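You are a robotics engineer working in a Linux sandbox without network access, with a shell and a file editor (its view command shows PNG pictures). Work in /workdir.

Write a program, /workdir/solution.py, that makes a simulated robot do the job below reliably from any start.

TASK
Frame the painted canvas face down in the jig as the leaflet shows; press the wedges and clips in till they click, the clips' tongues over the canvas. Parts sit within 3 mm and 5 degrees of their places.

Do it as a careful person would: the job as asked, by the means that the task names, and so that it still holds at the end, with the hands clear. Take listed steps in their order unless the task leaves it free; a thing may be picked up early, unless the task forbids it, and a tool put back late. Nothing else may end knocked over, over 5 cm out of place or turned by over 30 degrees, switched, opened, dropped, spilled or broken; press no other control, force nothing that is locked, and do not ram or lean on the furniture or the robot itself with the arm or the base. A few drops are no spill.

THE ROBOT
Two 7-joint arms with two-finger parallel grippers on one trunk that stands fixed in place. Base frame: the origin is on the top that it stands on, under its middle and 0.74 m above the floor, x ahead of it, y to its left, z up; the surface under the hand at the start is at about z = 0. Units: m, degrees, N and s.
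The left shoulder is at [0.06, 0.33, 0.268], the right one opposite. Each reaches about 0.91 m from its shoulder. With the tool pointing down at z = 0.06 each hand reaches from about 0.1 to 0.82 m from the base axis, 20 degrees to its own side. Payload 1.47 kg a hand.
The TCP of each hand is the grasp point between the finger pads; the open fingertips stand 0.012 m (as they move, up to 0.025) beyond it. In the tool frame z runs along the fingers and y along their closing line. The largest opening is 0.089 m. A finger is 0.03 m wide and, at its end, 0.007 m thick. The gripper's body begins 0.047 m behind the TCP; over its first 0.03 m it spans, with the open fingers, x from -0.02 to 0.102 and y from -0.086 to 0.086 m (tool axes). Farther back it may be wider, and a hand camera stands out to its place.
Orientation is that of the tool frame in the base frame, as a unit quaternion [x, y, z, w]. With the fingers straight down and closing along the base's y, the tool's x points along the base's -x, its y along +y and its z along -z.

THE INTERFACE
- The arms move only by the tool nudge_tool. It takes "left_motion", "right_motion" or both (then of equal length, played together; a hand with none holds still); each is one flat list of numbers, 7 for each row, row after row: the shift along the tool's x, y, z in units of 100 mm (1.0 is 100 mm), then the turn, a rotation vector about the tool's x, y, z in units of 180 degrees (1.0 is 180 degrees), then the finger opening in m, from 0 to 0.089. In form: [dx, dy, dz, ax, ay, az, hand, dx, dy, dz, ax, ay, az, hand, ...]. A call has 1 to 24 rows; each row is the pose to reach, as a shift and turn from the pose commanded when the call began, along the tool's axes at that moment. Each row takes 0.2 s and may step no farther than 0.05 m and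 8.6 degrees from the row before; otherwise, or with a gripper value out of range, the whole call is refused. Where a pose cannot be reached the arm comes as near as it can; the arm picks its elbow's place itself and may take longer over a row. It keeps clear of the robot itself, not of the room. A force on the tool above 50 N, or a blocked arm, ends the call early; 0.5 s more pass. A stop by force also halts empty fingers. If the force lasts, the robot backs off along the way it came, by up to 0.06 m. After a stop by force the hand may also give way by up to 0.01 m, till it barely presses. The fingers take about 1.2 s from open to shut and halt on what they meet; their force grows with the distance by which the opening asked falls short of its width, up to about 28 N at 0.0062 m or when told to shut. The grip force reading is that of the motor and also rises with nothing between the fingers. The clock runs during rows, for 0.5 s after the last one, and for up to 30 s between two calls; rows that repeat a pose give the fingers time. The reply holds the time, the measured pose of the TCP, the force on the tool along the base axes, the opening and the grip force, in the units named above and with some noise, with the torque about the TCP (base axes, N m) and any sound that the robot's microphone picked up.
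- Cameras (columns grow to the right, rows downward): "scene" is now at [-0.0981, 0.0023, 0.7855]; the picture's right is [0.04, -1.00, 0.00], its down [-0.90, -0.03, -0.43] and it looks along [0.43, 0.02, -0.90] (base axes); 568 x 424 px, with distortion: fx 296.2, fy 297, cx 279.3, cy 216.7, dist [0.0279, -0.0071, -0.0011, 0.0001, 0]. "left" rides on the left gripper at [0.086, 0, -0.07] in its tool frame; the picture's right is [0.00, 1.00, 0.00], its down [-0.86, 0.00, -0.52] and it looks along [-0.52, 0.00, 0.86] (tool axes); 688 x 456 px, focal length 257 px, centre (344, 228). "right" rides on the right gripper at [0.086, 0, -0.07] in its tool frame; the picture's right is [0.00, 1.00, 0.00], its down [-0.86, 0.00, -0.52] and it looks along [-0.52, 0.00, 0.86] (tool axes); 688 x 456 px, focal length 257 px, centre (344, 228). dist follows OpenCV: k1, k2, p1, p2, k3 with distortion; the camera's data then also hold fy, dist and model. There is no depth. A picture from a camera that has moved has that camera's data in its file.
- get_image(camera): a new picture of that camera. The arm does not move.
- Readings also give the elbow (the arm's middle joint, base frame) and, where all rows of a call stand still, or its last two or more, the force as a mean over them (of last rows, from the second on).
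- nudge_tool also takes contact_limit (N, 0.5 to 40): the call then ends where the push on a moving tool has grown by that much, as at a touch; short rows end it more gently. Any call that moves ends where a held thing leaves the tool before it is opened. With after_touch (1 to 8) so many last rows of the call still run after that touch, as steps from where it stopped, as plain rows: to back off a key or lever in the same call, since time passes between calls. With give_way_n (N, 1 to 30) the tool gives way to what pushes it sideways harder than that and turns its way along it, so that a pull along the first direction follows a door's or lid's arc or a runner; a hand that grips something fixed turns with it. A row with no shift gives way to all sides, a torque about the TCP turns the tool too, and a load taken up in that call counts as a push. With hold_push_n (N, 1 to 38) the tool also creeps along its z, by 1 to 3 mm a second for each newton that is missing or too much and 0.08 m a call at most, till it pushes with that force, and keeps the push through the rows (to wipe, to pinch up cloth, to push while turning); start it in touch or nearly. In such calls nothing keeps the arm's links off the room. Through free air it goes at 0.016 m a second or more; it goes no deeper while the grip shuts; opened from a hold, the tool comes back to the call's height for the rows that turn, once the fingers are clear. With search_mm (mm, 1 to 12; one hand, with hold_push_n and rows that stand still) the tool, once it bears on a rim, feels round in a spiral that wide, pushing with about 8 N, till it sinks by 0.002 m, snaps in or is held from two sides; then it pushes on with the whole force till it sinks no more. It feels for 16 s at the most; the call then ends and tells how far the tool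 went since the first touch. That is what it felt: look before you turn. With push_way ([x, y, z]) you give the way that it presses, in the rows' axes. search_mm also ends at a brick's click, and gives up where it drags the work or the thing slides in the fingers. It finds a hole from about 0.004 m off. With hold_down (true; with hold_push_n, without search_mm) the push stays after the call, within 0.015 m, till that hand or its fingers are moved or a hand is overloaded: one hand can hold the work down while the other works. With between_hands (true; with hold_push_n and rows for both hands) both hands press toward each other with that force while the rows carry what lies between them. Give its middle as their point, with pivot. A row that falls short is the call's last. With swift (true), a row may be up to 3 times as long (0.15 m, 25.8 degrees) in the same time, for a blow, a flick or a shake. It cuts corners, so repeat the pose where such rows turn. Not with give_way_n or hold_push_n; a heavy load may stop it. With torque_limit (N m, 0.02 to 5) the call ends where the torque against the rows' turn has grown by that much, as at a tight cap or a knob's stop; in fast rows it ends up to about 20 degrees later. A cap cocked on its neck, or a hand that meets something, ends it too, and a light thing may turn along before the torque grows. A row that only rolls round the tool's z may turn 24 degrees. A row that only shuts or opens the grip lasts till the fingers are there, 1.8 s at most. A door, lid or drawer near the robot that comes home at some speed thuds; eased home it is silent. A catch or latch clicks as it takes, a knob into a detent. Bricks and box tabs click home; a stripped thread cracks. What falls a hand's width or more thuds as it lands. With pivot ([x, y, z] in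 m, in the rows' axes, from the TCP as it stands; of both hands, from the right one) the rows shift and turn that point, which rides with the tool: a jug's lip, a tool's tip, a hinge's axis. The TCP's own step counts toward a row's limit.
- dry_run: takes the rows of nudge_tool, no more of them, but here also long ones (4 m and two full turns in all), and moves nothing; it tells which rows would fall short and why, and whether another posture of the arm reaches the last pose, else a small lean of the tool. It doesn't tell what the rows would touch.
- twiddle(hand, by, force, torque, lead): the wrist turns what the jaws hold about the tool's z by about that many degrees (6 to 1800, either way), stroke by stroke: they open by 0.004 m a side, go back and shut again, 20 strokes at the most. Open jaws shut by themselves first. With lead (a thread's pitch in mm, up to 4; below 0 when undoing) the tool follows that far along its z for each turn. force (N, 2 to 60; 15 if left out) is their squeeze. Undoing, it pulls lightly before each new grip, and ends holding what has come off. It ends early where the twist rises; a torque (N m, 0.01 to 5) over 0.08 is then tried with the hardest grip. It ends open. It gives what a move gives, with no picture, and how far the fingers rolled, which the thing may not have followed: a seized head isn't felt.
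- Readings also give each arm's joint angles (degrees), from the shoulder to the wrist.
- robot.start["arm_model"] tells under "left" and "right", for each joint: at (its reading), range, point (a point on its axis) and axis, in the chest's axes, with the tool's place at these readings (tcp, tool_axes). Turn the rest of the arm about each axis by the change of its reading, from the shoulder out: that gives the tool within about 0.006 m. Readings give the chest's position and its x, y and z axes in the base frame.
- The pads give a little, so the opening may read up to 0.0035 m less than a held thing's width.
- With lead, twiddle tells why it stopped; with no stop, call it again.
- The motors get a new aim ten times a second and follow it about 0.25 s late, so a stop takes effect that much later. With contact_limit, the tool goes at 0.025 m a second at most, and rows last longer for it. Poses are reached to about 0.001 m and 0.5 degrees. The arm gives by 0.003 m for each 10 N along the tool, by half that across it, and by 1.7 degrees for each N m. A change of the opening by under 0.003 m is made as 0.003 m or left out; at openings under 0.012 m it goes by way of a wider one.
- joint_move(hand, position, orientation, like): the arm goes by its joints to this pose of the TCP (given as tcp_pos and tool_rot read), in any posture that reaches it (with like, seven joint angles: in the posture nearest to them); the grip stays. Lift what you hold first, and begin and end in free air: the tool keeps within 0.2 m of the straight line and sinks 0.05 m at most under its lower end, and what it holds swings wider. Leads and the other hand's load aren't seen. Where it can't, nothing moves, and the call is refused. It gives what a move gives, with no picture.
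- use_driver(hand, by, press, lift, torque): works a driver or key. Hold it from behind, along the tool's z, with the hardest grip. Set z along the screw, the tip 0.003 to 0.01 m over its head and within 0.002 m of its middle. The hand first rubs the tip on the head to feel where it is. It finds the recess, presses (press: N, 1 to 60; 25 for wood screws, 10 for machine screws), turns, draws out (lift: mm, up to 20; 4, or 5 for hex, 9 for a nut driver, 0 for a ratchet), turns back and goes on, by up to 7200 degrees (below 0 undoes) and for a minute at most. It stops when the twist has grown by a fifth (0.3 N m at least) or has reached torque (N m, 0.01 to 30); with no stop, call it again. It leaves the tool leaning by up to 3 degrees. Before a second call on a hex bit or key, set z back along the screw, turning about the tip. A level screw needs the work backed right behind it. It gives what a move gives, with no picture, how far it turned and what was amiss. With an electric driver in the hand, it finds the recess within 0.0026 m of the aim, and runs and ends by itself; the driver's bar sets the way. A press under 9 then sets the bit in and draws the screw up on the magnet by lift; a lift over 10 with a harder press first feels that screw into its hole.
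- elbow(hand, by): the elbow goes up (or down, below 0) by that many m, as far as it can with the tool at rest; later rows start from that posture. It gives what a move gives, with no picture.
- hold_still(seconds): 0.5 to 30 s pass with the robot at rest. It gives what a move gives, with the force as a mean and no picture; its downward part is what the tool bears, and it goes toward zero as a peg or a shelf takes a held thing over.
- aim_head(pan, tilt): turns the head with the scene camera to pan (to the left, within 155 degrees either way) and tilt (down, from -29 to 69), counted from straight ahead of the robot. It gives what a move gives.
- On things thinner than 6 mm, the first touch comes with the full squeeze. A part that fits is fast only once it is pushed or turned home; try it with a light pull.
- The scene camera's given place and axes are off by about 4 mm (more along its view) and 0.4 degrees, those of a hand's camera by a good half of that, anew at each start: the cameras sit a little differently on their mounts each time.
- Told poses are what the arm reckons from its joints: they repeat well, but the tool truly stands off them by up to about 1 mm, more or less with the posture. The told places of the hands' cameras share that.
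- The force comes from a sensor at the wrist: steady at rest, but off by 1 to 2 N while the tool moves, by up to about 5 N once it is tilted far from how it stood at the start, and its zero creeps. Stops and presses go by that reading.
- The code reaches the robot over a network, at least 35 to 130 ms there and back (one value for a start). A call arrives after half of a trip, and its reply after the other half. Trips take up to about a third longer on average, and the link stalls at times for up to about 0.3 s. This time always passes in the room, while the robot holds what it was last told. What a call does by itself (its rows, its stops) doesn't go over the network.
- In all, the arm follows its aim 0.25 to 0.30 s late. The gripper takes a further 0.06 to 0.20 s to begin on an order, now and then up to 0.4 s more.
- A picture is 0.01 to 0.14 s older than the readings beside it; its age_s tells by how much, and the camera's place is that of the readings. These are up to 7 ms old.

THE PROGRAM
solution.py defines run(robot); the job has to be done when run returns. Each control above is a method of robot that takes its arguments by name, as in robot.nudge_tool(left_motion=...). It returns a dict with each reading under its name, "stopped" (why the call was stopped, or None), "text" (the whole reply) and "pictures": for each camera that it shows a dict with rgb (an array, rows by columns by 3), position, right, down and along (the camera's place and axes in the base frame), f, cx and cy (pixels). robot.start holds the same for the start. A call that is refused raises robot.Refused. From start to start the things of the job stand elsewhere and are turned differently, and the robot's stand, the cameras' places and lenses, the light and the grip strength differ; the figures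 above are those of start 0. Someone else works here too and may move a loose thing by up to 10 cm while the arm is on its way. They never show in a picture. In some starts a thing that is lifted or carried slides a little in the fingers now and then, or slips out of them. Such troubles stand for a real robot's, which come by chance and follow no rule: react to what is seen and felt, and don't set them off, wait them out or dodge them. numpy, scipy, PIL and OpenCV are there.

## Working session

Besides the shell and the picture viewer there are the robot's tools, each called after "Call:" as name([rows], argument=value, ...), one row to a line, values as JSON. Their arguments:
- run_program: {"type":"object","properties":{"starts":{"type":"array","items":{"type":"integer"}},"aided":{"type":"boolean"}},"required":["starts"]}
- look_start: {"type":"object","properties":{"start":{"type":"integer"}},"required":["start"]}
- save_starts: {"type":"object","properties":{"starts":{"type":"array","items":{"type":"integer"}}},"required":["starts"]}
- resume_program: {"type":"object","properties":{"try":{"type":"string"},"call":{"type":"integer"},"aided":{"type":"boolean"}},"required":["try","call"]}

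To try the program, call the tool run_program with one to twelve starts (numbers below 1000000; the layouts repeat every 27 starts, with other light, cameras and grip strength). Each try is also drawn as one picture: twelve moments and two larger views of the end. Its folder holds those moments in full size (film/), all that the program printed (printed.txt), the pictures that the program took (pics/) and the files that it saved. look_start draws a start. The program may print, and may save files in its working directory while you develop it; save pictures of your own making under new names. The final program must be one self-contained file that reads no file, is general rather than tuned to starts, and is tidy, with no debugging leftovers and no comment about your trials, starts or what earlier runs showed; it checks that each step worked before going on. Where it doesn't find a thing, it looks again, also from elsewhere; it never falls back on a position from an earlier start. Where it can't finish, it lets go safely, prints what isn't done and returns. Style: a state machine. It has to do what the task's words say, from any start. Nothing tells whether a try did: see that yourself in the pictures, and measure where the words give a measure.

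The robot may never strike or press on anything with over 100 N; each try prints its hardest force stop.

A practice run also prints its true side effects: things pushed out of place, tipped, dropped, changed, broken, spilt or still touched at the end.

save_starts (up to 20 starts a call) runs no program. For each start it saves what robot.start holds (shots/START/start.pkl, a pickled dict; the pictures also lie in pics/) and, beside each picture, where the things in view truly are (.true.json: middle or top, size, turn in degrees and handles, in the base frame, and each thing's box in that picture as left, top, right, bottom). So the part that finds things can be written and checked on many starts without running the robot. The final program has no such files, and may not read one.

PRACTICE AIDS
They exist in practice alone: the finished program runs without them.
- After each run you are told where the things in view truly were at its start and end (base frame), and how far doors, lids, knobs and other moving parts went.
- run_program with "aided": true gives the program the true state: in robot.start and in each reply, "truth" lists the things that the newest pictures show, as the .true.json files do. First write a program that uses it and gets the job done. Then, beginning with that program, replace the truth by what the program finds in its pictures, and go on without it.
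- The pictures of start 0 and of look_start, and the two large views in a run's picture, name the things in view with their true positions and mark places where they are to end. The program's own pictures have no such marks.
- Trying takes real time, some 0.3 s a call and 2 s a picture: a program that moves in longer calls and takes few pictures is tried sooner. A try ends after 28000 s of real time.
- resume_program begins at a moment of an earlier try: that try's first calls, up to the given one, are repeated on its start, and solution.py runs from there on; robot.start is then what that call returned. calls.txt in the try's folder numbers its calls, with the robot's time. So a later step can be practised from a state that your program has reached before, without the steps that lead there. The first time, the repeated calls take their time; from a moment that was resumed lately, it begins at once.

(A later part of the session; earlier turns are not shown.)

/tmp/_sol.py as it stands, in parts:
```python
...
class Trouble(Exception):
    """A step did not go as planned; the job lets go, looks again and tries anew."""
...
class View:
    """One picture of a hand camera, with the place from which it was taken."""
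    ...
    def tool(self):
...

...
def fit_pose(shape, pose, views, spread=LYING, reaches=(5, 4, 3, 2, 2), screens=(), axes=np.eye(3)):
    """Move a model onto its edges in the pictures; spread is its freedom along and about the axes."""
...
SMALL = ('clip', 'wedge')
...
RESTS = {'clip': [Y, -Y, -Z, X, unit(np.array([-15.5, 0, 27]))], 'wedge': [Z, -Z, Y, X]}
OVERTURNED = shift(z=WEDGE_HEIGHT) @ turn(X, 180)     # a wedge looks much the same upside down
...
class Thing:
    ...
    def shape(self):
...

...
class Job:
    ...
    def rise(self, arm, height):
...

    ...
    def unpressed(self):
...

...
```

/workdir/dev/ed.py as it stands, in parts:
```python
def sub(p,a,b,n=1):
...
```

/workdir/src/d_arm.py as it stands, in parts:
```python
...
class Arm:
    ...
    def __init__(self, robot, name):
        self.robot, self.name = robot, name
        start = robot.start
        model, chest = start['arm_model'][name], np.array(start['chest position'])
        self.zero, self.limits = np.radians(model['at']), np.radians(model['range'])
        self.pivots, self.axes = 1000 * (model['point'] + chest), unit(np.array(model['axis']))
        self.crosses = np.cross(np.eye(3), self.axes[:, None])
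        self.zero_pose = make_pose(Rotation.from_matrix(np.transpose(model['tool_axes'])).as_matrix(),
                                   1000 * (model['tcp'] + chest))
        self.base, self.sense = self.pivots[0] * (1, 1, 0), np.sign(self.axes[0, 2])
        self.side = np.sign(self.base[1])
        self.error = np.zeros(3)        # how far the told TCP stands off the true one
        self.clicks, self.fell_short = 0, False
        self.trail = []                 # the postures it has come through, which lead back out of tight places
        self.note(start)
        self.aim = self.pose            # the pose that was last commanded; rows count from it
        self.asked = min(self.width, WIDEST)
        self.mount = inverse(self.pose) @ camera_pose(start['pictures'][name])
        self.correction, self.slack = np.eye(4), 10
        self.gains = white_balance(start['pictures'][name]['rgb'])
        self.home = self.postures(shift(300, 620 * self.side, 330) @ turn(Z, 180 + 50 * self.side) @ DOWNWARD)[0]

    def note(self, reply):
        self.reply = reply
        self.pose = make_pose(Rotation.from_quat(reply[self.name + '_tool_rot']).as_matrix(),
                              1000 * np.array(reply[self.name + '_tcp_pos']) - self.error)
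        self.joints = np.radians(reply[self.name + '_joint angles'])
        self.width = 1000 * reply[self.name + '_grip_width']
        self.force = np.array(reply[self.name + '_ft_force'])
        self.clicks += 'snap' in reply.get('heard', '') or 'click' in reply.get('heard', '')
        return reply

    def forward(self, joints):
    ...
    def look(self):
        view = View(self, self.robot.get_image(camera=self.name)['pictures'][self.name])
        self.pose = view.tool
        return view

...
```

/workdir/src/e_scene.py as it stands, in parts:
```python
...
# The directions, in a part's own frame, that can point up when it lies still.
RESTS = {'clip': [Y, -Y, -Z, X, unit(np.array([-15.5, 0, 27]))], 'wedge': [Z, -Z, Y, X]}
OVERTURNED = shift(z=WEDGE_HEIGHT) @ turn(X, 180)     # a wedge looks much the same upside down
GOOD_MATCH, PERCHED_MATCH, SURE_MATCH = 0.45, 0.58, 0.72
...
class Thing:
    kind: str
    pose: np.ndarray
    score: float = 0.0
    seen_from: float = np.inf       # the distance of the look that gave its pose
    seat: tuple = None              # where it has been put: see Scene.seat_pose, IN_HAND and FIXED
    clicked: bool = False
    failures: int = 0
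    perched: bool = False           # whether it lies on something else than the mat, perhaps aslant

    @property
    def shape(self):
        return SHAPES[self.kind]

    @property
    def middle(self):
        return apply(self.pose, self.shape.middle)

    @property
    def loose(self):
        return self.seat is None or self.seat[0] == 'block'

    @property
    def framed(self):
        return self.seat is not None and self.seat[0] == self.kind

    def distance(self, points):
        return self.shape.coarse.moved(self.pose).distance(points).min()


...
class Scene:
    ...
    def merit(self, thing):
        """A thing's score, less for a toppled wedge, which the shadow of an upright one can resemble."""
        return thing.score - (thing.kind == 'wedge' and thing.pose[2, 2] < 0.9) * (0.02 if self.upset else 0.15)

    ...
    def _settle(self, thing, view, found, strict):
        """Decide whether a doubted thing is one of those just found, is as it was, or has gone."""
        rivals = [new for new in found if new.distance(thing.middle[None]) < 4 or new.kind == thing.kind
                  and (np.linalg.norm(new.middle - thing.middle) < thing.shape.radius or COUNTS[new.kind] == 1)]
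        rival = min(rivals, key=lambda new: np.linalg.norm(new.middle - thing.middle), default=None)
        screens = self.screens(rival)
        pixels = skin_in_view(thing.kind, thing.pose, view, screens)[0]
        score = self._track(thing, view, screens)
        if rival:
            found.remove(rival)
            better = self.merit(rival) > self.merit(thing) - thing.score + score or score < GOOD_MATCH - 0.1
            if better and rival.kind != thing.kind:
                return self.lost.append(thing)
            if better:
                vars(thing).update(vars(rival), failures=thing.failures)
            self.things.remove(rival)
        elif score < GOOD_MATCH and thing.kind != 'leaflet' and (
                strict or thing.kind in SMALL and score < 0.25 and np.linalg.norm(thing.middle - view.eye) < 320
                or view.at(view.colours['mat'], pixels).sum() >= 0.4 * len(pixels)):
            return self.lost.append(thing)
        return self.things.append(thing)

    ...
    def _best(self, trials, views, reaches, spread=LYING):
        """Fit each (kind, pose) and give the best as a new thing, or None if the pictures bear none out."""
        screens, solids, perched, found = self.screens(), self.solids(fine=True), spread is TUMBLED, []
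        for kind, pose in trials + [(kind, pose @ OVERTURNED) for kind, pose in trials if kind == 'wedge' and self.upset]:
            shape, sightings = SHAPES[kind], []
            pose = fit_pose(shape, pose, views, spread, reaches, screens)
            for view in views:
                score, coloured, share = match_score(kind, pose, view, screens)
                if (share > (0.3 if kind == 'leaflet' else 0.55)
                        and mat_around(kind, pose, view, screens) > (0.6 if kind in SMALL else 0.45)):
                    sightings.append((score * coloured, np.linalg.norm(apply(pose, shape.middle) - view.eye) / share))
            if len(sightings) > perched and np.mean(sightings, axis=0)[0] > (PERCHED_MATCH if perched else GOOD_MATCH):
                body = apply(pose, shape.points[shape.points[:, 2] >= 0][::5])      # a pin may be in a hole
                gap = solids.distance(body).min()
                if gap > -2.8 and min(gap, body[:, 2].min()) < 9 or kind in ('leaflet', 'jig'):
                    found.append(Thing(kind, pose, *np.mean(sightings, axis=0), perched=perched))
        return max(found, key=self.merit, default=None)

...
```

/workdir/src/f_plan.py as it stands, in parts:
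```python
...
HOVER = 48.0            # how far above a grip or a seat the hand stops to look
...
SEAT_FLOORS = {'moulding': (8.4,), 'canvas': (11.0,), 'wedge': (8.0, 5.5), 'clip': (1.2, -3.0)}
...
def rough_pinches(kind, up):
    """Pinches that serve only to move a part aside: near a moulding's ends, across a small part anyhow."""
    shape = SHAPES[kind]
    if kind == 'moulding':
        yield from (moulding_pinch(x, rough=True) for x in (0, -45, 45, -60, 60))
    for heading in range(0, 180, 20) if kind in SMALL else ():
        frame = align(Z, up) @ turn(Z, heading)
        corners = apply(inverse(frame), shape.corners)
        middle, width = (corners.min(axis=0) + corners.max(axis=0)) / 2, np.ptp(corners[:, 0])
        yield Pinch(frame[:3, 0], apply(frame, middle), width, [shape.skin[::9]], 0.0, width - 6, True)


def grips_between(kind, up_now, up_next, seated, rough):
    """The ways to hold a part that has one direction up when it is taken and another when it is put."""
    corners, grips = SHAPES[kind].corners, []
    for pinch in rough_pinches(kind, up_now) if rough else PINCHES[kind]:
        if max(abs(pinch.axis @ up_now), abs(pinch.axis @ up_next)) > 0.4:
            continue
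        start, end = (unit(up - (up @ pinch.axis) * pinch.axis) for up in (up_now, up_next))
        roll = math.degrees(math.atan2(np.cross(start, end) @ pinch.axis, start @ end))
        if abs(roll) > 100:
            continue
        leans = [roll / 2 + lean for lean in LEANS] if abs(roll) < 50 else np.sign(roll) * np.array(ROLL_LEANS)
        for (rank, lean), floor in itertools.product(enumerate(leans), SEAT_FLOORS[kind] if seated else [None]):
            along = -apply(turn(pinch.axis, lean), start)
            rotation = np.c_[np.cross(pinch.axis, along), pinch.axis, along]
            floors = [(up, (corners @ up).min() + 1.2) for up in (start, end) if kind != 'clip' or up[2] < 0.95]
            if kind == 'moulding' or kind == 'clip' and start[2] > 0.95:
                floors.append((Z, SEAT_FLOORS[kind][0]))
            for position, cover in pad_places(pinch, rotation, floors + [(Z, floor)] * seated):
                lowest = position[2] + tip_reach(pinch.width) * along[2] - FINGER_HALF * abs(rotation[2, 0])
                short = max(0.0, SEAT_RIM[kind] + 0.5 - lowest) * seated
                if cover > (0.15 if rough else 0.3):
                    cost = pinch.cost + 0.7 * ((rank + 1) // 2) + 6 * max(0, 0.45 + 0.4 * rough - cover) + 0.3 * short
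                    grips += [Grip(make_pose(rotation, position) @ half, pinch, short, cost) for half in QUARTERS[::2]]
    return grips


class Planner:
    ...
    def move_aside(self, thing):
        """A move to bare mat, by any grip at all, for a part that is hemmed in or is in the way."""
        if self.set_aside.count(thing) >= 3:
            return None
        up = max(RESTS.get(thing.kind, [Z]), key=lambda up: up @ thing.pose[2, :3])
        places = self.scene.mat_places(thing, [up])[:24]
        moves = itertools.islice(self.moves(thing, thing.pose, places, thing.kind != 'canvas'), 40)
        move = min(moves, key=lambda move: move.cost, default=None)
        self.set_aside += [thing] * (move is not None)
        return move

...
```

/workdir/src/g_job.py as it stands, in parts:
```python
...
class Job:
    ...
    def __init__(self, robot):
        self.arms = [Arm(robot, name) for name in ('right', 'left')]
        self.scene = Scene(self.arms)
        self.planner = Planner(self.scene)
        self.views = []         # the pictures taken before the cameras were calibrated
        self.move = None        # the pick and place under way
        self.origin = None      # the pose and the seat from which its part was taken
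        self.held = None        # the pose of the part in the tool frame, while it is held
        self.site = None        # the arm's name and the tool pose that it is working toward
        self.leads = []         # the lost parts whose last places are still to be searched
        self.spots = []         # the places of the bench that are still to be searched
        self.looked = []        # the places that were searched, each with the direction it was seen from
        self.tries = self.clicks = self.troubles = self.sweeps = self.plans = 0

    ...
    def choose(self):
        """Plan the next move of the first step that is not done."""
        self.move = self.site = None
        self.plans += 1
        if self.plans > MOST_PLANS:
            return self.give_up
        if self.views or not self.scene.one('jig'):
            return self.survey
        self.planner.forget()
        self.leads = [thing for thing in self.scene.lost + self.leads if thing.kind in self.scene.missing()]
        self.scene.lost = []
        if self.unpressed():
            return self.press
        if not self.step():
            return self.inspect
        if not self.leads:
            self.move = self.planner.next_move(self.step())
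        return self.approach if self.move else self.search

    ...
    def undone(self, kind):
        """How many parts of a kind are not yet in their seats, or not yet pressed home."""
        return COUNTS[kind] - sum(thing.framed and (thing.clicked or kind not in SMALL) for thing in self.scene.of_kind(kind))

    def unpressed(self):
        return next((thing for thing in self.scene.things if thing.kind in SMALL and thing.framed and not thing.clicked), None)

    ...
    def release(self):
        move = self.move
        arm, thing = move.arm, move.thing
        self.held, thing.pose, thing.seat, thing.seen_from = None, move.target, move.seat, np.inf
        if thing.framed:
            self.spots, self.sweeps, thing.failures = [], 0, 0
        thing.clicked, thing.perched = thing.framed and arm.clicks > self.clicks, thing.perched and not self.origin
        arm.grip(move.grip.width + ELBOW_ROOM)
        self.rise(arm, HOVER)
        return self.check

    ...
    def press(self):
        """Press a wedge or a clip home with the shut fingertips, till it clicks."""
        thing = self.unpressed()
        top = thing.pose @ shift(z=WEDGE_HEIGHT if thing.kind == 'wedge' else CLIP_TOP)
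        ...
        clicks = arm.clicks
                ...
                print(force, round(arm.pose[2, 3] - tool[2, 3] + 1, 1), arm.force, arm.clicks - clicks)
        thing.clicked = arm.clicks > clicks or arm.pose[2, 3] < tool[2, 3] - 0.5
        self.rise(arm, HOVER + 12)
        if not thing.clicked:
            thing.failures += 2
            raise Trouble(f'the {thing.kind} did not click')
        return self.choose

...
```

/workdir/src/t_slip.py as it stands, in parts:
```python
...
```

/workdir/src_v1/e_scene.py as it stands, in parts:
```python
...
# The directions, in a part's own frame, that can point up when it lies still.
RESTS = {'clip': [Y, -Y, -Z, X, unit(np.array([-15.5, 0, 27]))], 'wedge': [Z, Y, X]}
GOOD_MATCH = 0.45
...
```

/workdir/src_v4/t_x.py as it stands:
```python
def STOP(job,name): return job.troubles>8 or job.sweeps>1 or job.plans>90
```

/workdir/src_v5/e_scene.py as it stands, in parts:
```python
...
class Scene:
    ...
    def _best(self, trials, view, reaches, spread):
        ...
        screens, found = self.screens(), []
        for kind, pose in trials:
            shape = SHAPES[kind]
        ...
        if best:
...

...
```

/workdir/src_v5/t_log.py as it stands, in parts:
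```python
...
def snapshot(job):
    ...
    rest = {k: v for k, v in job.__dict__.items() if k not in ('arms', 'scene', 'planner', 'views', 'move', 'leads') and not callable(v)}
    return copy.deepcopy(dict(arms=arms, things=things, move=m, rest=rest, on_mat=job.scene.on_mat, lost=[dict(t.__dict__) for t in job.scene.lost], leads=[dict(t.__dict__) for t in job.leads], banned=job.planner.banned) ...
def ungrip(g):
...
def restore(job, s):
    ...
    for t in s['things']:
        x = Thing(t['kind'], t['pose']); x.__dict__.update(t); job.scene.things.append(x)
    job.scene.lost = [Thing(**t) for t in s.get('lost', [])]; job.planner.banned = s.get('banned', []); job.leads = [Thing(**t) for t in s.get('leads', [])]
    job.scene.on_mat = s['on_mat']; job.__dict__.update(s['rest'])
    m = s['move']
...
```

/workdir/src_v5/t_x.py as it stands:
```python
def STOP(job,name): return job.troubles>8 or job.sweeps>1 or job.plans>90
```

```bash
cd /workdir/dev; python3 - <<'P'
from ed import *
sub('d_arm','''        self.clicks += 'snap' in reply.get('heard', '') or 'click' in reply.get('heard', '')
        return reply
''','''        return self.listen(reply)

    def listen(self, reply):
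        """Count the sounds of parts that go home and of parts that come loose again."""
        heard = reply.get('heard') or ''
        self.clicks += 'snap' in heard or 'click' in heard
        self.pops += 'pop' in heard
        return reply
''')
sub('d_arm',"self.clicks, self.fell_short = 0, False","self.clicks, self.pops, self.fell_short = 0, 0, False")
sub('d_arm',"View(self, self.robot.get_image(camera=self.name)['pictures']","View(self, self.listen(self.robot.get_image(camera=self.name))['pictures']")
sub('e_scene','''    clicked: bool = False
''','''    clicked: bool = False           # whether it has clicked in its seat
    home: bool = False              # whether it is known to be pressed home still
''')
sub('g_job','''        self.scene.lost = []
        if self.unpressed():''','''        self.scene.lost = []
        if sum(arm.pops for arm in self.arms) > self.pops:
            self.pops = sum(arm.pops for arm in self.arms)
            for thing in self.scene.things:
                thing.home = False
        if self.unpressed():''')
sub('g_job',"self.tries = self.clicks = self.troubles","self.tries = self.clicks = self.pops = self.troubles")
sub('g_job',"(thing.clicked or kind not in SMALL)","(thing.home or kind not in SMALL)")
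sub('g_job',"thing.framed and not thing.clicked), None)","thing.framed and not thing.home), None)")
sub('g_job','''        thing.clicked, thing.perched = thing.framed and arm.clicks > self.clicks, thing.perched and not self.origin
''','''        thing.clicked = thing.home = thing.framed and arm.clicks > self.clicks
        thing.perched = thing.perched and not self.origin
''')
sub('g_job','''        thing.clicked = arm.clicks > clicks or arm.pose[2, 3] < tool[2, 3] - 0.5
        self.rise(arm, HOVER + 12)
        if not thing.clicked:
            thing.failures += 2
            raise Trouble(f'the {thing.kind} did not click')
''','''        thing.clicked |= arm.clicks > clicks
        thing.home = arm.clicks > clicks or arm.pose[2, 3] < tool[2, 3] - 0.5
        self.rise(arm, HOVER + 12)
        if not thing.home:
            thing.failures += 2
            raise Trouble(f'the {thing.kind} did not click')
        if thing.kind == 'wedge' and self.scene.upset and not thing.clicked:
            thing.pose, thing.seat, thing.perched = thing.pose @ OVERTURNED, None, True
            raise Trouble('the wedge sinks in without a click, so it is upside down')
''')
sub('e_scene',"for kind, pose in trials + [(kind, pose @ OVERTURNED) for kind, pose in trials if kind == 'wedge' and self.upset]:","for kind, pose in trials:")
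sub('e_scene','''        return thing.score - (thing.kind == 'wedge' and thing.pose[2, 2] < 0.9) * (0.02 if self.upset else 0.15)''',
'''        return thing.score - (thing.kind == 'wedge' and abs(thing.pose[2, 2]) < 0.9) * (0.02 if self.upset else 0.15)''')
sub('e_scene',"'wedge': [Z, -Z, Y, X]}","'wedge': [Z, Y, X]}")
sub('e_scene','''            if better:
                vars(thing).update(vars(rival), failures=thing.failures)''','''            if better and thing.kind == 'wedge' and rival.pose[:3, 2] @ thing.pose[:3, 2] < -0.7:
                rival.pose = fit_pose(rival.shape, rival.pose @ OVERTURNED, [view], screens=screens)
            if better:
                vars(thing).update(vars(rival), failures=thing.failures)''')
sub('e_scene',"# a wedge looks much the same upside down","# pictures hardly tell a wedge's foot from its head")
sub('f_plan',"up = max(RESTS.get(thing.kind, [Z]), key=lambda up: up @ thing.pose[2, :3])","ups = RESTS.get(thing.kind, [Z]) + [-Z, -Y, -X] * (thing.kind == 'wedge')\n        up = max(ups, key=lambda up: up @ thing.pose[2, :3])")
sub('f_plan','''    for heading in range(0, 180, 20) if kind in SMALL else ():''','''    for heading in range(0, 180, 18) if kind in SMALL else ():''')
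sub('f_plan',"[shape.skin[::9]], 0.0, width - 6, True)","[shape.skin[::9]], float(heading % 90 > 0), width - 6, True)")
sub('f_plan','''        for (rank, lean), floor in itertools.product(enumerate(leans), SEAT_FLOORS[kind] if seated else [None]):''','''        bottom = (corners @ start).min()
        rims = ([(Z, height) for height in SEAT_FLOORS[kind]] if seated
                else [(start, bottom + depth) for depth in ((0, 7.7, 10.7) if rough and kind in SMALL else (0,))])
        for (rank, lean), rim in itertools.product(enumerate(leans), rims):''')
sub('f_plan',"floors + [(Z, floor)] * seated","floors + [rim]")
sub('t_log',"on_mat=job.scene.on_mat,","on_mat=job.scene.on_mat, upset=job.scene.upset,")
sub('t_log',"job.scene.on_mat = s['on_mat'];","job.scene.on_mat = s['on_mat']; job.scene.upset = s.get('upset', False);")
sub('t_log',"x.__dict__.update(t);","x.__dict__.update({'home': t['clicked'], **t});")
P
cat t38.py; grep -n "clip' and start\|kind != 'clip' or" ../src/f_plan.py
```

```text
from p1 import *
from collections import Counter
k=int(sys.argv[1]);xy=np.array(list(map(float,sys.argv[2:4])))
sc=layout(k);pl=Planner(sc)
th=min(sc.things,key=lambda t:np.linalg.norm(t.middle[:2]-xy));print(th.kind,th.middle,th.pose[:3,0])
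print([(t.kind,t.middle[:2].round()) for t in sc.things if t is not th and t.distance(th.middle[None])<150])
print(np.degrees(sc.arms[1].limits))
def why(arm,tool,width,without,hover=HOVER):
    points = apply(tool, np.concatenate([hand_points(width + gap, 3.5) for gap in {0, ELBOW_ROOM * (width > 0)}]))
    points = points + np.array([0, 10, hover])[:, None, None] * Z
    near = [thing for thing in sc.things if thing not in without and np.linalg.norm(thing.middle - tool[:3, 3]) < thing.shape.radius + 230]
    if points[...,2].min()<0.5: return 'floor'
    pass
    if sc.fixed.distance(points).min()-3<1.5: return 'post'
    for t in near:
        if t.distance(points)<1.5: return 'thing '+t.kind
    low=arm.postures(tool)
    if not len(low): return 'noposture'
    high,reached=arm.solve(shift(z=hover)@tool,low)
    if not (reached&arm.comfortable(high)).any(): return 'high'
    solids=sc.solids(without)
    links = np.minimum(*(pl.link_room(arm, arm.balls(joints)[1], solids, True) for joints in (low, high)))
    if links.max()<=0:
        return 'links %d'%(round(links.max()/5)*5)
    return 'ok'
for rough in (False,True):
  for arm in sc.arms:
    c=Counter()
    for g in pl.grips(th.kind,th.pose,th.pose,False,rough):
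        tool=th.pose@g.pose
        c[(round(math.degrees(math.acos(-tool[2,2]))),why(arm,tool,g.width,[th]))]+=1
    print(rough,arm.name,sorted(c.items()))
120:            floors = [(up, (corners @ up).min() + 1.2) for up in (start, end) if kind != 'clip' or up[2] < 0.95]
121:            if kind == 'moulding' or kind == 'clip' and start[2] > 0.95:
```

```bash
cd /workdir; ls; wc -l src/*.py dev/t_*.py; cat dev/build.py; cat dev/t_log.py; cat dev/t_x.py; cat dev/t_slip.py
```

```text
dev
pics
runs
shots
solution.py
src
src_v1
src_v2
src_v3
src_v4
src_v5
start0
   236 src/a_geom.py
   136 src/b_shapes.py
   294 src/c_vision.py
   163 src/d_arm.py
   565 src/e_scene.py
   349 src/f_plan.py
   485 src/g_job.py
     5 src/h_run.py
    28 src/t_data.py
    91 src/t_log.py
    16 src/t_slip.py
    37 src/t_survey.py
     1 src/t_x.py
    24 src/t_y.py
  2430 total
import sys,glob,os
def source(tail=None):
    s=''.join(open(f).read() for f in sorted(glob.glob('/workdir/src/[a-h]_*.py')))
    if tail:
        for t in tail.split(','): s+='\n\n'+open('/workdir/src/%s.py'%t).read()
    return s.rstrip()+'\n'
if __name__=='__main__':
    open('/workdir/solution.py','w').write(source(sys.argv[1] if len(sys.argv)>1 else None))wc: 'dev/t_*.py': No such file or directory
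cat: dev/t_log.py: No such file or directory
cat: dev/t_x.py: No such file or directory
cat: dev/t_slip.py: No such file or directory
```

```bash
cd /workdir; cat src/a_*.py src/b_*.py
```

```text
"""Frame the painted canvas face down in the jig: mouldings, wedges, canvas, clips.

Lengths are in mm, angles in degrees unless noted, and poses are 4x4 matrices in the base frame.
Everything is found with the two hand cameras, by fitting the edges of solid models to their
pictures. The job itself is the state machine in the class Job, at the end of the file.
"""
import contextlib
import functools
import heapq
import itertools
import math
from dataclasses import dataclass

import cv2
import numpy as np
from numpy.lib.stride_tricks import sliding_window_view
from scipy.optimize import linprog
from scipy.spatial import ConvexHull
from scipy.spatial.transform import Rotation

X, Y, Z = np.eye(3)


class Trouble(Exception):
    """A step did not go as planned; the job lets go, looks again and tries anew."""


# ------------------------------------------------------------------ rigid motions

def make_pose(rotation, position):
    pose = np.eye(4)
    pose[:3, :3], pose[:3, 3] = rotation, position
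    return pose


def shift(x=0.0, y=0.0, z=0.0):
    return make_pose(np.eye(3), (x, y, z))


def turn(axis, degrees):
    return twist(np.r_[0.0, 0.0, 0.0, np.asarray(axis, float) * math.radians(degrees)])


def twist(six):
    """The pose given by a shift and a rotation vector in radians."""
    return make_pose(cv2.Rodrigues(np.array(six[3:], float))[0], six[:3])


def untwist(pose):
    return np.r_[pose[:3, 3], Rotation.from_matrix(pose[:3, :3]).as_rotvec()]


def inverse(pose):
    return make_pose(pose[:3, :3].T, -pose[:3, :3].T @ pose[:3, 3])


def apply(pose, points):
    return np.asarray(points, float) @ pose[:3, :3].T + pose[:3, 3]


def apply_many(poses, points):
    return points @ poses[:, :3, :3].transpose(0, 2, 1) + poses[:, None, :3, 3]


def unit(vectors):
    return vectors / np.maximum(np.linalg.norm(vectors, axis=-1, keepdims=True), 1e-12)


def align(source, target):
    """The shortest turn that takes one unit vector to another."""
    axis = np.cross(source, target)
    if np.linalg.norm(axis) < 1e-9:
        axis = np.cross(source, Y if abs(source[1]) < 0.9 else X)
    return turn(unit(axis), math.degrees(math.acos(np.clip(source @ target, -1.0, 1.0))))


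def mean_pose(poses):
    """The mean of poses that lie close together."""
    return poses[0] @ twist(np.mean([untwist(inverse(poses[0]) @ pose) for pose in poses], axis=0))


def apart(first, second):
    """The distance and the angle between two poses."""
    gap = untwist(inverse(first) @ second)
    return np.linalg.norm(gap[:3]), math.degrees(np.linalg.norm(gap[3:]))


# ------------------------------------------------------------------ convex solids

def prism(outline, bottom, top, top_outline=None):
    top_outline = outline if top_outline is None else top_outline
    return np.array([(*p, bottom) for p in outline] + [(*p, top) for p in top_outline], float)


def box(*ranges):
    """Every combination of the given coordinates."""
    return np.stack(np.meshgrid(*ranges, indexing='ij'), axis=-1).reshape(-1, len(ranges)).astype(float)


def circle(radius, x=0.0, y=0.0, sides=12):
    angles = (np.arange(sides) + 0.5) * 2 * np.pi / sides
    return np.c_[x + radius * np.cos(angles), y + radius * np.sin(angles)]


def sphere(count):
    """Directions spread evenly over all of space."""
    heights, angles = np.linspace(-1, 1, 2 * count + 1)[1::2], np.arange(count) * np.pi * (3 - 5 ** 0.5)
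    return np.c_[np.sqrt(1 - heights[:, None] ** 2) * np.c_[np.cos(angles), np.sin(angles)], heights]


def level_grid(middle, half, step):
    """A square of level points around a middle, laid out like the pixels of a picture."""
    cells = np.arange(-half, half + step / 2, step)
    return middle + np.stack([*np.meshgrid(cells, cells), np.zeros((len(cells),) * 2)], axis=-1)


def loop(outline, z):
    """The segments of a closed level line."""
    corners = np.c_[np.asarray(outline, float), np.full(len(outline), z)]
    return list(zip(corners, np.roll(corners, -1, axis=0)))


class Solids:
    """Convex solids, kept as one list of bounding planes and the place where each solid begins."""

    def __init__(self, faces):
        self.faces = list(faces)
        self.planes = np.concatenate(self.faces)
        self.starts = np.cumsum([0] + [len(planes) for planes in self.faces[:-1]])

    @classmethod
    def around(cls, corner_sets):
        return cls(np.unique(ConvexHull(c).equations.round(6) + 0.0, axis=0) for c in corner_sets)

    @classmethod
    def joined(cls, groups):
        return cls(planes for group in groups for planes in group.faces)

    def moved(self, pose):
        back = inverse(pose)
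        return Solids(planes @ back for planes in self.faces)

    def distance(self, points):
        """A lower bound for each point's distance from the solids, negative inside them."""
        heights = self.planes[:, :3] @ points.reshape(-1, 3).T + self.planes[:, 3:]
        return np.maximum.reduceat(heights, self.starts).min(axis=0).reshape(points.shape[:-1])

    def _spans(self, points, ends, skin):
        """At which shares of the way from each point to its end each solid, shrunk by skin, begins and ends."""
        depth = -(self.planes[:, :3] @ points.T + self.planes[:, 3:] + skin)
        slope = self.planes[:, :3] @ (ends - points).T
        share = depth / np.where(np.abs(slope) < 1e-9, 1e-9, slope)
        enter = np.maximum.reduceat(np.where(slope <= -1e-9, share, 0.0), self.starts)
        leave = np.minimum.reduceat(np.where(slope > -1e-9, share, 1.0), self.starts)
        return np.maximum(enter, 0.0), np.minimum(leave, 1.0)

    def hide(self, points, eye):
        """Whether a solid lies between each point and the eye."""
        enter, leave = self._spans(points, eye, 0.03)
        return (leave > enter).any(axis=0)

    def top(self, points):
        """The height of the solids at each point's place on the bench, up to 100."""
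        feet = points * (1, 1, 0)
        enter, leave = self._spans(feet, feet + 100 * Z, -0.03)
        return 100 * np.where(leave > enter, leave, 0.0).max(axis=0)


class Shape:
    """A union of convex solids with sample points along its edges and over its faces."""

    def __init__(self, corner_sets, step, lines=(), coarse=None):
        self.corner_sets = [np.asarray(corners, float) for corners in corner_sets]
        self.corners, self.step, self.lines = np.concatenate(self.corner_sets), step, lines
        self.middle = (self.corners.min(axis=0) + self.corners.max(axis=0)) / 2
        self.radius = np.linalg.norm(self.corners - self.middle, axis=1).max()
        self.solids = Solids.around(self.corner_sets)
        self.coarse = self.solids if coarse is None else Solids.around(coarse)
        hulls = [ConvexHull(corners) for corners in self.corner_sets]
        self._sample_edges(hulls, lines, step)
        self._sample_faces(hulls, 1.5 * step)

    def squeezed(self, pose, share):
        """This shape at a pose, squeezed along y to a share of its width."""
        corner_sets, lines = ([apply(pose, points) * (1, share, 1) for points in group]
                              for group in (self.corner_sets, self.lines))
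        return Shape(corner_sets, self.step, lines)

    def edges_seen(self, eye, every=1):
        """The edge points that an eye sees, and which of them lie where the surface turns away."""
        facing = (self.sides[:, ::every] * (eye - self.points[::every])).sum(axis=2) > 0
        outline = facing[0] != facing[1]
        seen = outline | ~self.rounded[::every]
        seen[seen] = ~self.solids.hide(self.points[::every][seen], eye)
        return np.flatnonzero(seen) * every, outline[seen]

    def _sample_edges(self, hulls, lines, step):
        edges = [(a, b, np.zeros(3), np.zeros(3)) for a, b in lines]
        for hull in hulls:
            normals = hull.equations[:, :3]
            for i, neighbours in enumerate(hull.neighbors):
                for j in neighbours:
                    if j > i and normals[i] @ normals[j] < 0.9999:
                        a, b = hull.points[np.intersect1d(hull.simplices[i], hull.simplices[j])]
                        edges.append((a, b, normals[i], normals[j]))
        rows = []
        for a, b, first, second in edges:
            length = np.linalg.norm(b - a)
            count = max(int(length / step), int(length > 0.7))
            rows += [(a + (b - a) * (k + 0.5) / count, (b - a) / length, first, second)
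                     for k in range(count)]
        points, tangents, first, second = np.array(rows).transpose(1, 0, 2)
        # Where solids only join, exactly half or all of a small ring around the edge is inside.
        u = unit(np.cross(tangents, (0.31, 0.53, 0.79)))
        v = np.cross(tangents, u)
        ring = np.array([points + 0.1 * (c * u + s * v) for c, s in circle(1.0, sides=36)])
        inside = (self.solids.distance(ring) < 0).sum(axis=0)
        real = ((np.abs(inside - 18) > 1) & (inside < 35)) | ~first.any(axis=1)
        self.points, self.tangents = points[real], tangents[real]
        self.sides = np.stack([first[real], second[real]])
        self.rounded = (self.sides[0] * self.sides[1]).sum(axis=1) > 0.8

    def _sample_faces(self, hulls, step):
        random = np.random.default_rng(0)
        points, normals = [], []
        for hull in hulls:
            for triangle, plane in zip(hull.points[hull.simplices], hull.equations):
                area = np.linalg.norm(np.cross(*(triangle[1:] - triangle[0]))) / 2
                count = int(area / step ** 2 + random.random())
                points.append(random.dirichlet(np.ones(3), count) @ triangle)
                normals.append(np.tile(plane[:3], (count, 1)))
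        points, normals = np.concatenate(points), np.concatenate(normals)
        outside = self.solids.distance(points + 0.1 * normals) > 0
        self.skin, self.skin_normals = points[outside], normals[outside]


# ------------------------------------------------------------------ the things of the job

PLATE_TOP, STOP_TOP = 12.0, 19.1
FRAME_HALF, BACK_WIDTH, BACK_TOP, LIP_TOP = 107.0, 30.0, 17.25, 7.0
POCKET_ALONG, POCKET_FLOOR, HOLE_INSET = 25.5, 7.3, 15.0
WEDGE_HEIGHT, PIN_LENGTH, CLIP_TOP = 15.0, 8.0, 12.0
CANVAS_HALF, CANVAS_OPENING, CANVAS_DEPTH, PAD_TOP = 75.6, 42.5, 17.0, 4.0
BLOCK_TOP, BLOCK_HOLES = 14.0, (-77.5, -26.0, 26.0, 77.5)
QUARTERS = [turn(Z, 90 * k) for k in range(4)]


def jig_shape():
    """A plate with two stops on each side; the origin is under its middle."""
    plate = box((-123.6, 123.6), (-123.6, 123.6), (0, PLATE_TOP))
    section = [(107.4, PLATE_TOP), (120.5, PLATE_TOP), (120.5, STOP_TOP), (109, STOP_TOP), (107.4, 16.3)]
    stops = [apply(quarter, [(x, side * y, z) for x, z in section for y in (50, 99.7)])
             for quarter in QUARTERS for side in (-1, 1)]
    return Shape([plate] + stops, 4.0)


def moulding_shape():
    """Back up and rebate toward +y; the origin is under the middle of the outer edge."""
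    def mitred(width):
        return [(s * (FRAME_HALF - y), y) for s in (-1, 1) for y in (0, width)]

    def from_corner(along, deep):
        return np.array([FRAME_HALF - (along + deep) / 2 ** 0.5, (along - deep) / 2 ** 0.5])

    near_neck, far_neck = (from_corner(POCKET_ALONG + s * 3.25, 0) for s in (-1, 1))
    near_end, far_end = (from_corner(POCKET_ALONG + s * 6.2, 11.25) for s in (-1, 1))
    foot, inner, mirror = np.array([near_end[0], 0]), mitred(BACK_WIDTH)[3], np.array([-1, 1])
    tip = np.array([(FRAME_HALF, 0), near_neck, near_end, foot])
    bands = [np.array([foot, near_end, far_end]), np.array([far_end, far_neck, inner])]
    tops = [tip, tip * mirror] + [np.r_[band, band * mirror] for band in bands]
    lower = [prism(mitred(37), 0, LIP_TOP), prism(mitred(BACK_WIDTH), LIP_TOP, POCKET_FLOOR)]
    return Shape(lower + [prism(top, POCKET_FLOOR, BACK_TOP) for top in tops], 2.0,
                 lines=loop(circle(3.3, 0, HOLE_INSET, 16), BACK_TOP),
                 coarse=[lower[0], prism(mitred(BACK_WIDTH), LIP_TOP, BACK_TOP)])


def wedge_shape():
    """A bow tie along x with a bevelled foot; the origin is under its waist."""
    outline = np.array([(0, -2.9), (0, 2.9), (10.85, -5.8), (10.85, 5.8)])
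    foot = np.array([(0, -1.9), (0, 1.9), (9.8, -4.5), (9.8, 4.5)])
    half = np.r_[prism(outline, 2.7, WEDGE_HEIGHT), np.c_[foot, np.zeros(4)]]
    halves = [half, half * (-1, 1, 1)]
    return Shape(halves, 1.0, coarse=[np.concatenate(halves)])


def canvas_shape():
    """Face down; the origin is in the middle of the painted face."""
    outer, inner = CANVAS_HALF, CANVAS_OPENING
    bar = prism([(outer, -outer), (outer, outer), (inner, inner), (inner, -inner)], 4.5, CANVAS_DEPTH)
    return Shape([box((-outer, outer), (-outer, outer), (0, 4.5))] + [apply(q, bar) for q in QUARTERS],
                 3.0, lines=loop(circle(50.3 * 2 ** 0.5, sides=4), CANVAS_DEPTH))


def clip_shape():
    """Tongue along +x and pin down; the origin is at the root of the pin."""
    body, tongue = box((-8, 8), (-8, 8), (0, CLIP_TOP)), box((8, 28), (-8, 8), (7.5, 10.4))
    pin = np.r_[prism(circle(2.3), -6, 0), prism(circle(1.0), -PIN_LENGTH, -6)]
    return Shape([body, tongue, pin], 1.0, coarse=[body, tongue, box((-2, 2), (-2, 2), (-PIN_LENGTH, 0))])


def block_shape():
    """A bar along x with four holes that hold clips upright."""
    holes = [line for x in BLOCK_HOLES for line in loop(circle(3.8, x, sides=16), BLOCK_TOP)]
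    return Shape([box((-99.4, 99.4), (-19.5, 19.5), (0, BLOCK_TOP))], 3.0, lines=holes)


def leaflet_shape():
    """A board that leans back toward +x on a prop; the origin is in the middle of its foot."""
    board = [(x + thick, y, z) for x, z in ((0, 0), (147, 264)) for y in (-211, 211) for thick in (0, 3)]
    return Shape([board], 10.0, coarse=[board + [(200, y, 0) for y in (-211, 211)]])


SHAPES = {'jig': jig_shape(), 'moulding': moulding_shape(), 'wedge': wedge_shape(),
          'canvas': canvas_shape(), 'clip': clip_shape(), 'block': block_shape(),
          'leaflet': leaflet_shape(), 'pad': Shape([box((-87.5, 87.5), (-87.5, 87.5), (0, PAD_TOP))], 6.0)}
SYMMETRIES = {'jig': QUARTERS, 'canvas': QUARTERS, 'pad': QUARTERS,
              'wedge': QUARTERS[::2], 'block': QUARTERS[::2]}


def likenesses(kind, pose):
    """All poses in which a thing of this kind looks the same as in the given one."""
    return [pose @ symmetry for symmetry in SYMMETRIES.get(kind, QUARTERS[:1])]


def nearest_likeness(kind, pose, reference):
    return max(likenesses(kind, pose), key=lambda p: np.trace(p[:3, :3].T @ reference[:3, :3]))


# ------------------------------------------------------------------ the hand, in the tool frame

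WIDEST, FINGER_HALF, FINGER_THICK, PAD_LENGTH = 89.0, 15.0, 7.3, 37.0


def tip_reach(opening):
    """How far the fingertips stand beyond the TCP; the fingers swing on parallel links."""
    return math.sqrt(55.0 ** 2 - (opening / 2 - 9.0) ** 2) - 30.0


def finger_corners(opening):
    """The tip, pad, knuckle and links of both fingers, each as the corners of a convex solid."""
    gap, tip, wide = opening / 2, tip_reach(opening), (-FINGER_HALF, FINGER_HALF)
    pieces = [box(wide, (gap, gap + FINGER_THICK), (tip - 18, tip)),
              box(wide, (gap, gap + 12), (tip - PAD_LENGTH, tip - 17)),
              box((-12, 12), (gap + 2, gap + 17), (tip - 50, tip - PAD_LENGTH)),
              np.r_[box((-12, 12), (gap + 2, gap + 17), (tip - 48,)),
                    box((-12, 12), (12, 62 + gap / 4), (-53, -70))]]
    return [piece * (1, side, 1) for piece in pieces for side in (-1, 1)]


def grid_over(corners, step):
    """Points over the faces of the box that holds these corners."""
    low, high = corners.min(axis=0), corners.max(axis=0)
    points = box(*[np.linspace(a, b, int((b - a) / step) + 2) for a, b in zip(low, high)])
    return points[((points == low) | (points == high)).any(axis=1)]


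HAND_BODY = np.concatenate([grid_over(box((-20, 102), (-48, 48), (-77, -47)), 25),
                            grid_over(box((-38, 104), (-48, 48), (-150, -77)), 35),
                            grid_over(box((-38, 38), (-64, 64), (-140, -77)), 35),
                            grid_over(box((-57, -38), (-19, 19), (-140, -81)), 20)])


@functools.lru_cache(maxsize=200)
def hand_points(opening, step):
    """Points over the whole hand, at most step apart on the fingertips."""
    pieces = finger_corners(opening)
    links = [piece[:4] + share * (piece[4::2] - piece[:4]) for piece in pieces[6:] for share in (0.5, 1)]
    return np.concatenate([grid_over(piece, step) for piece in pieces[:2]]
                          + [grid_over(piece, 2.5 * step) for piece in pieces[2:6]]
                          + pieces[6:] + links + [HAND_BODY])
```

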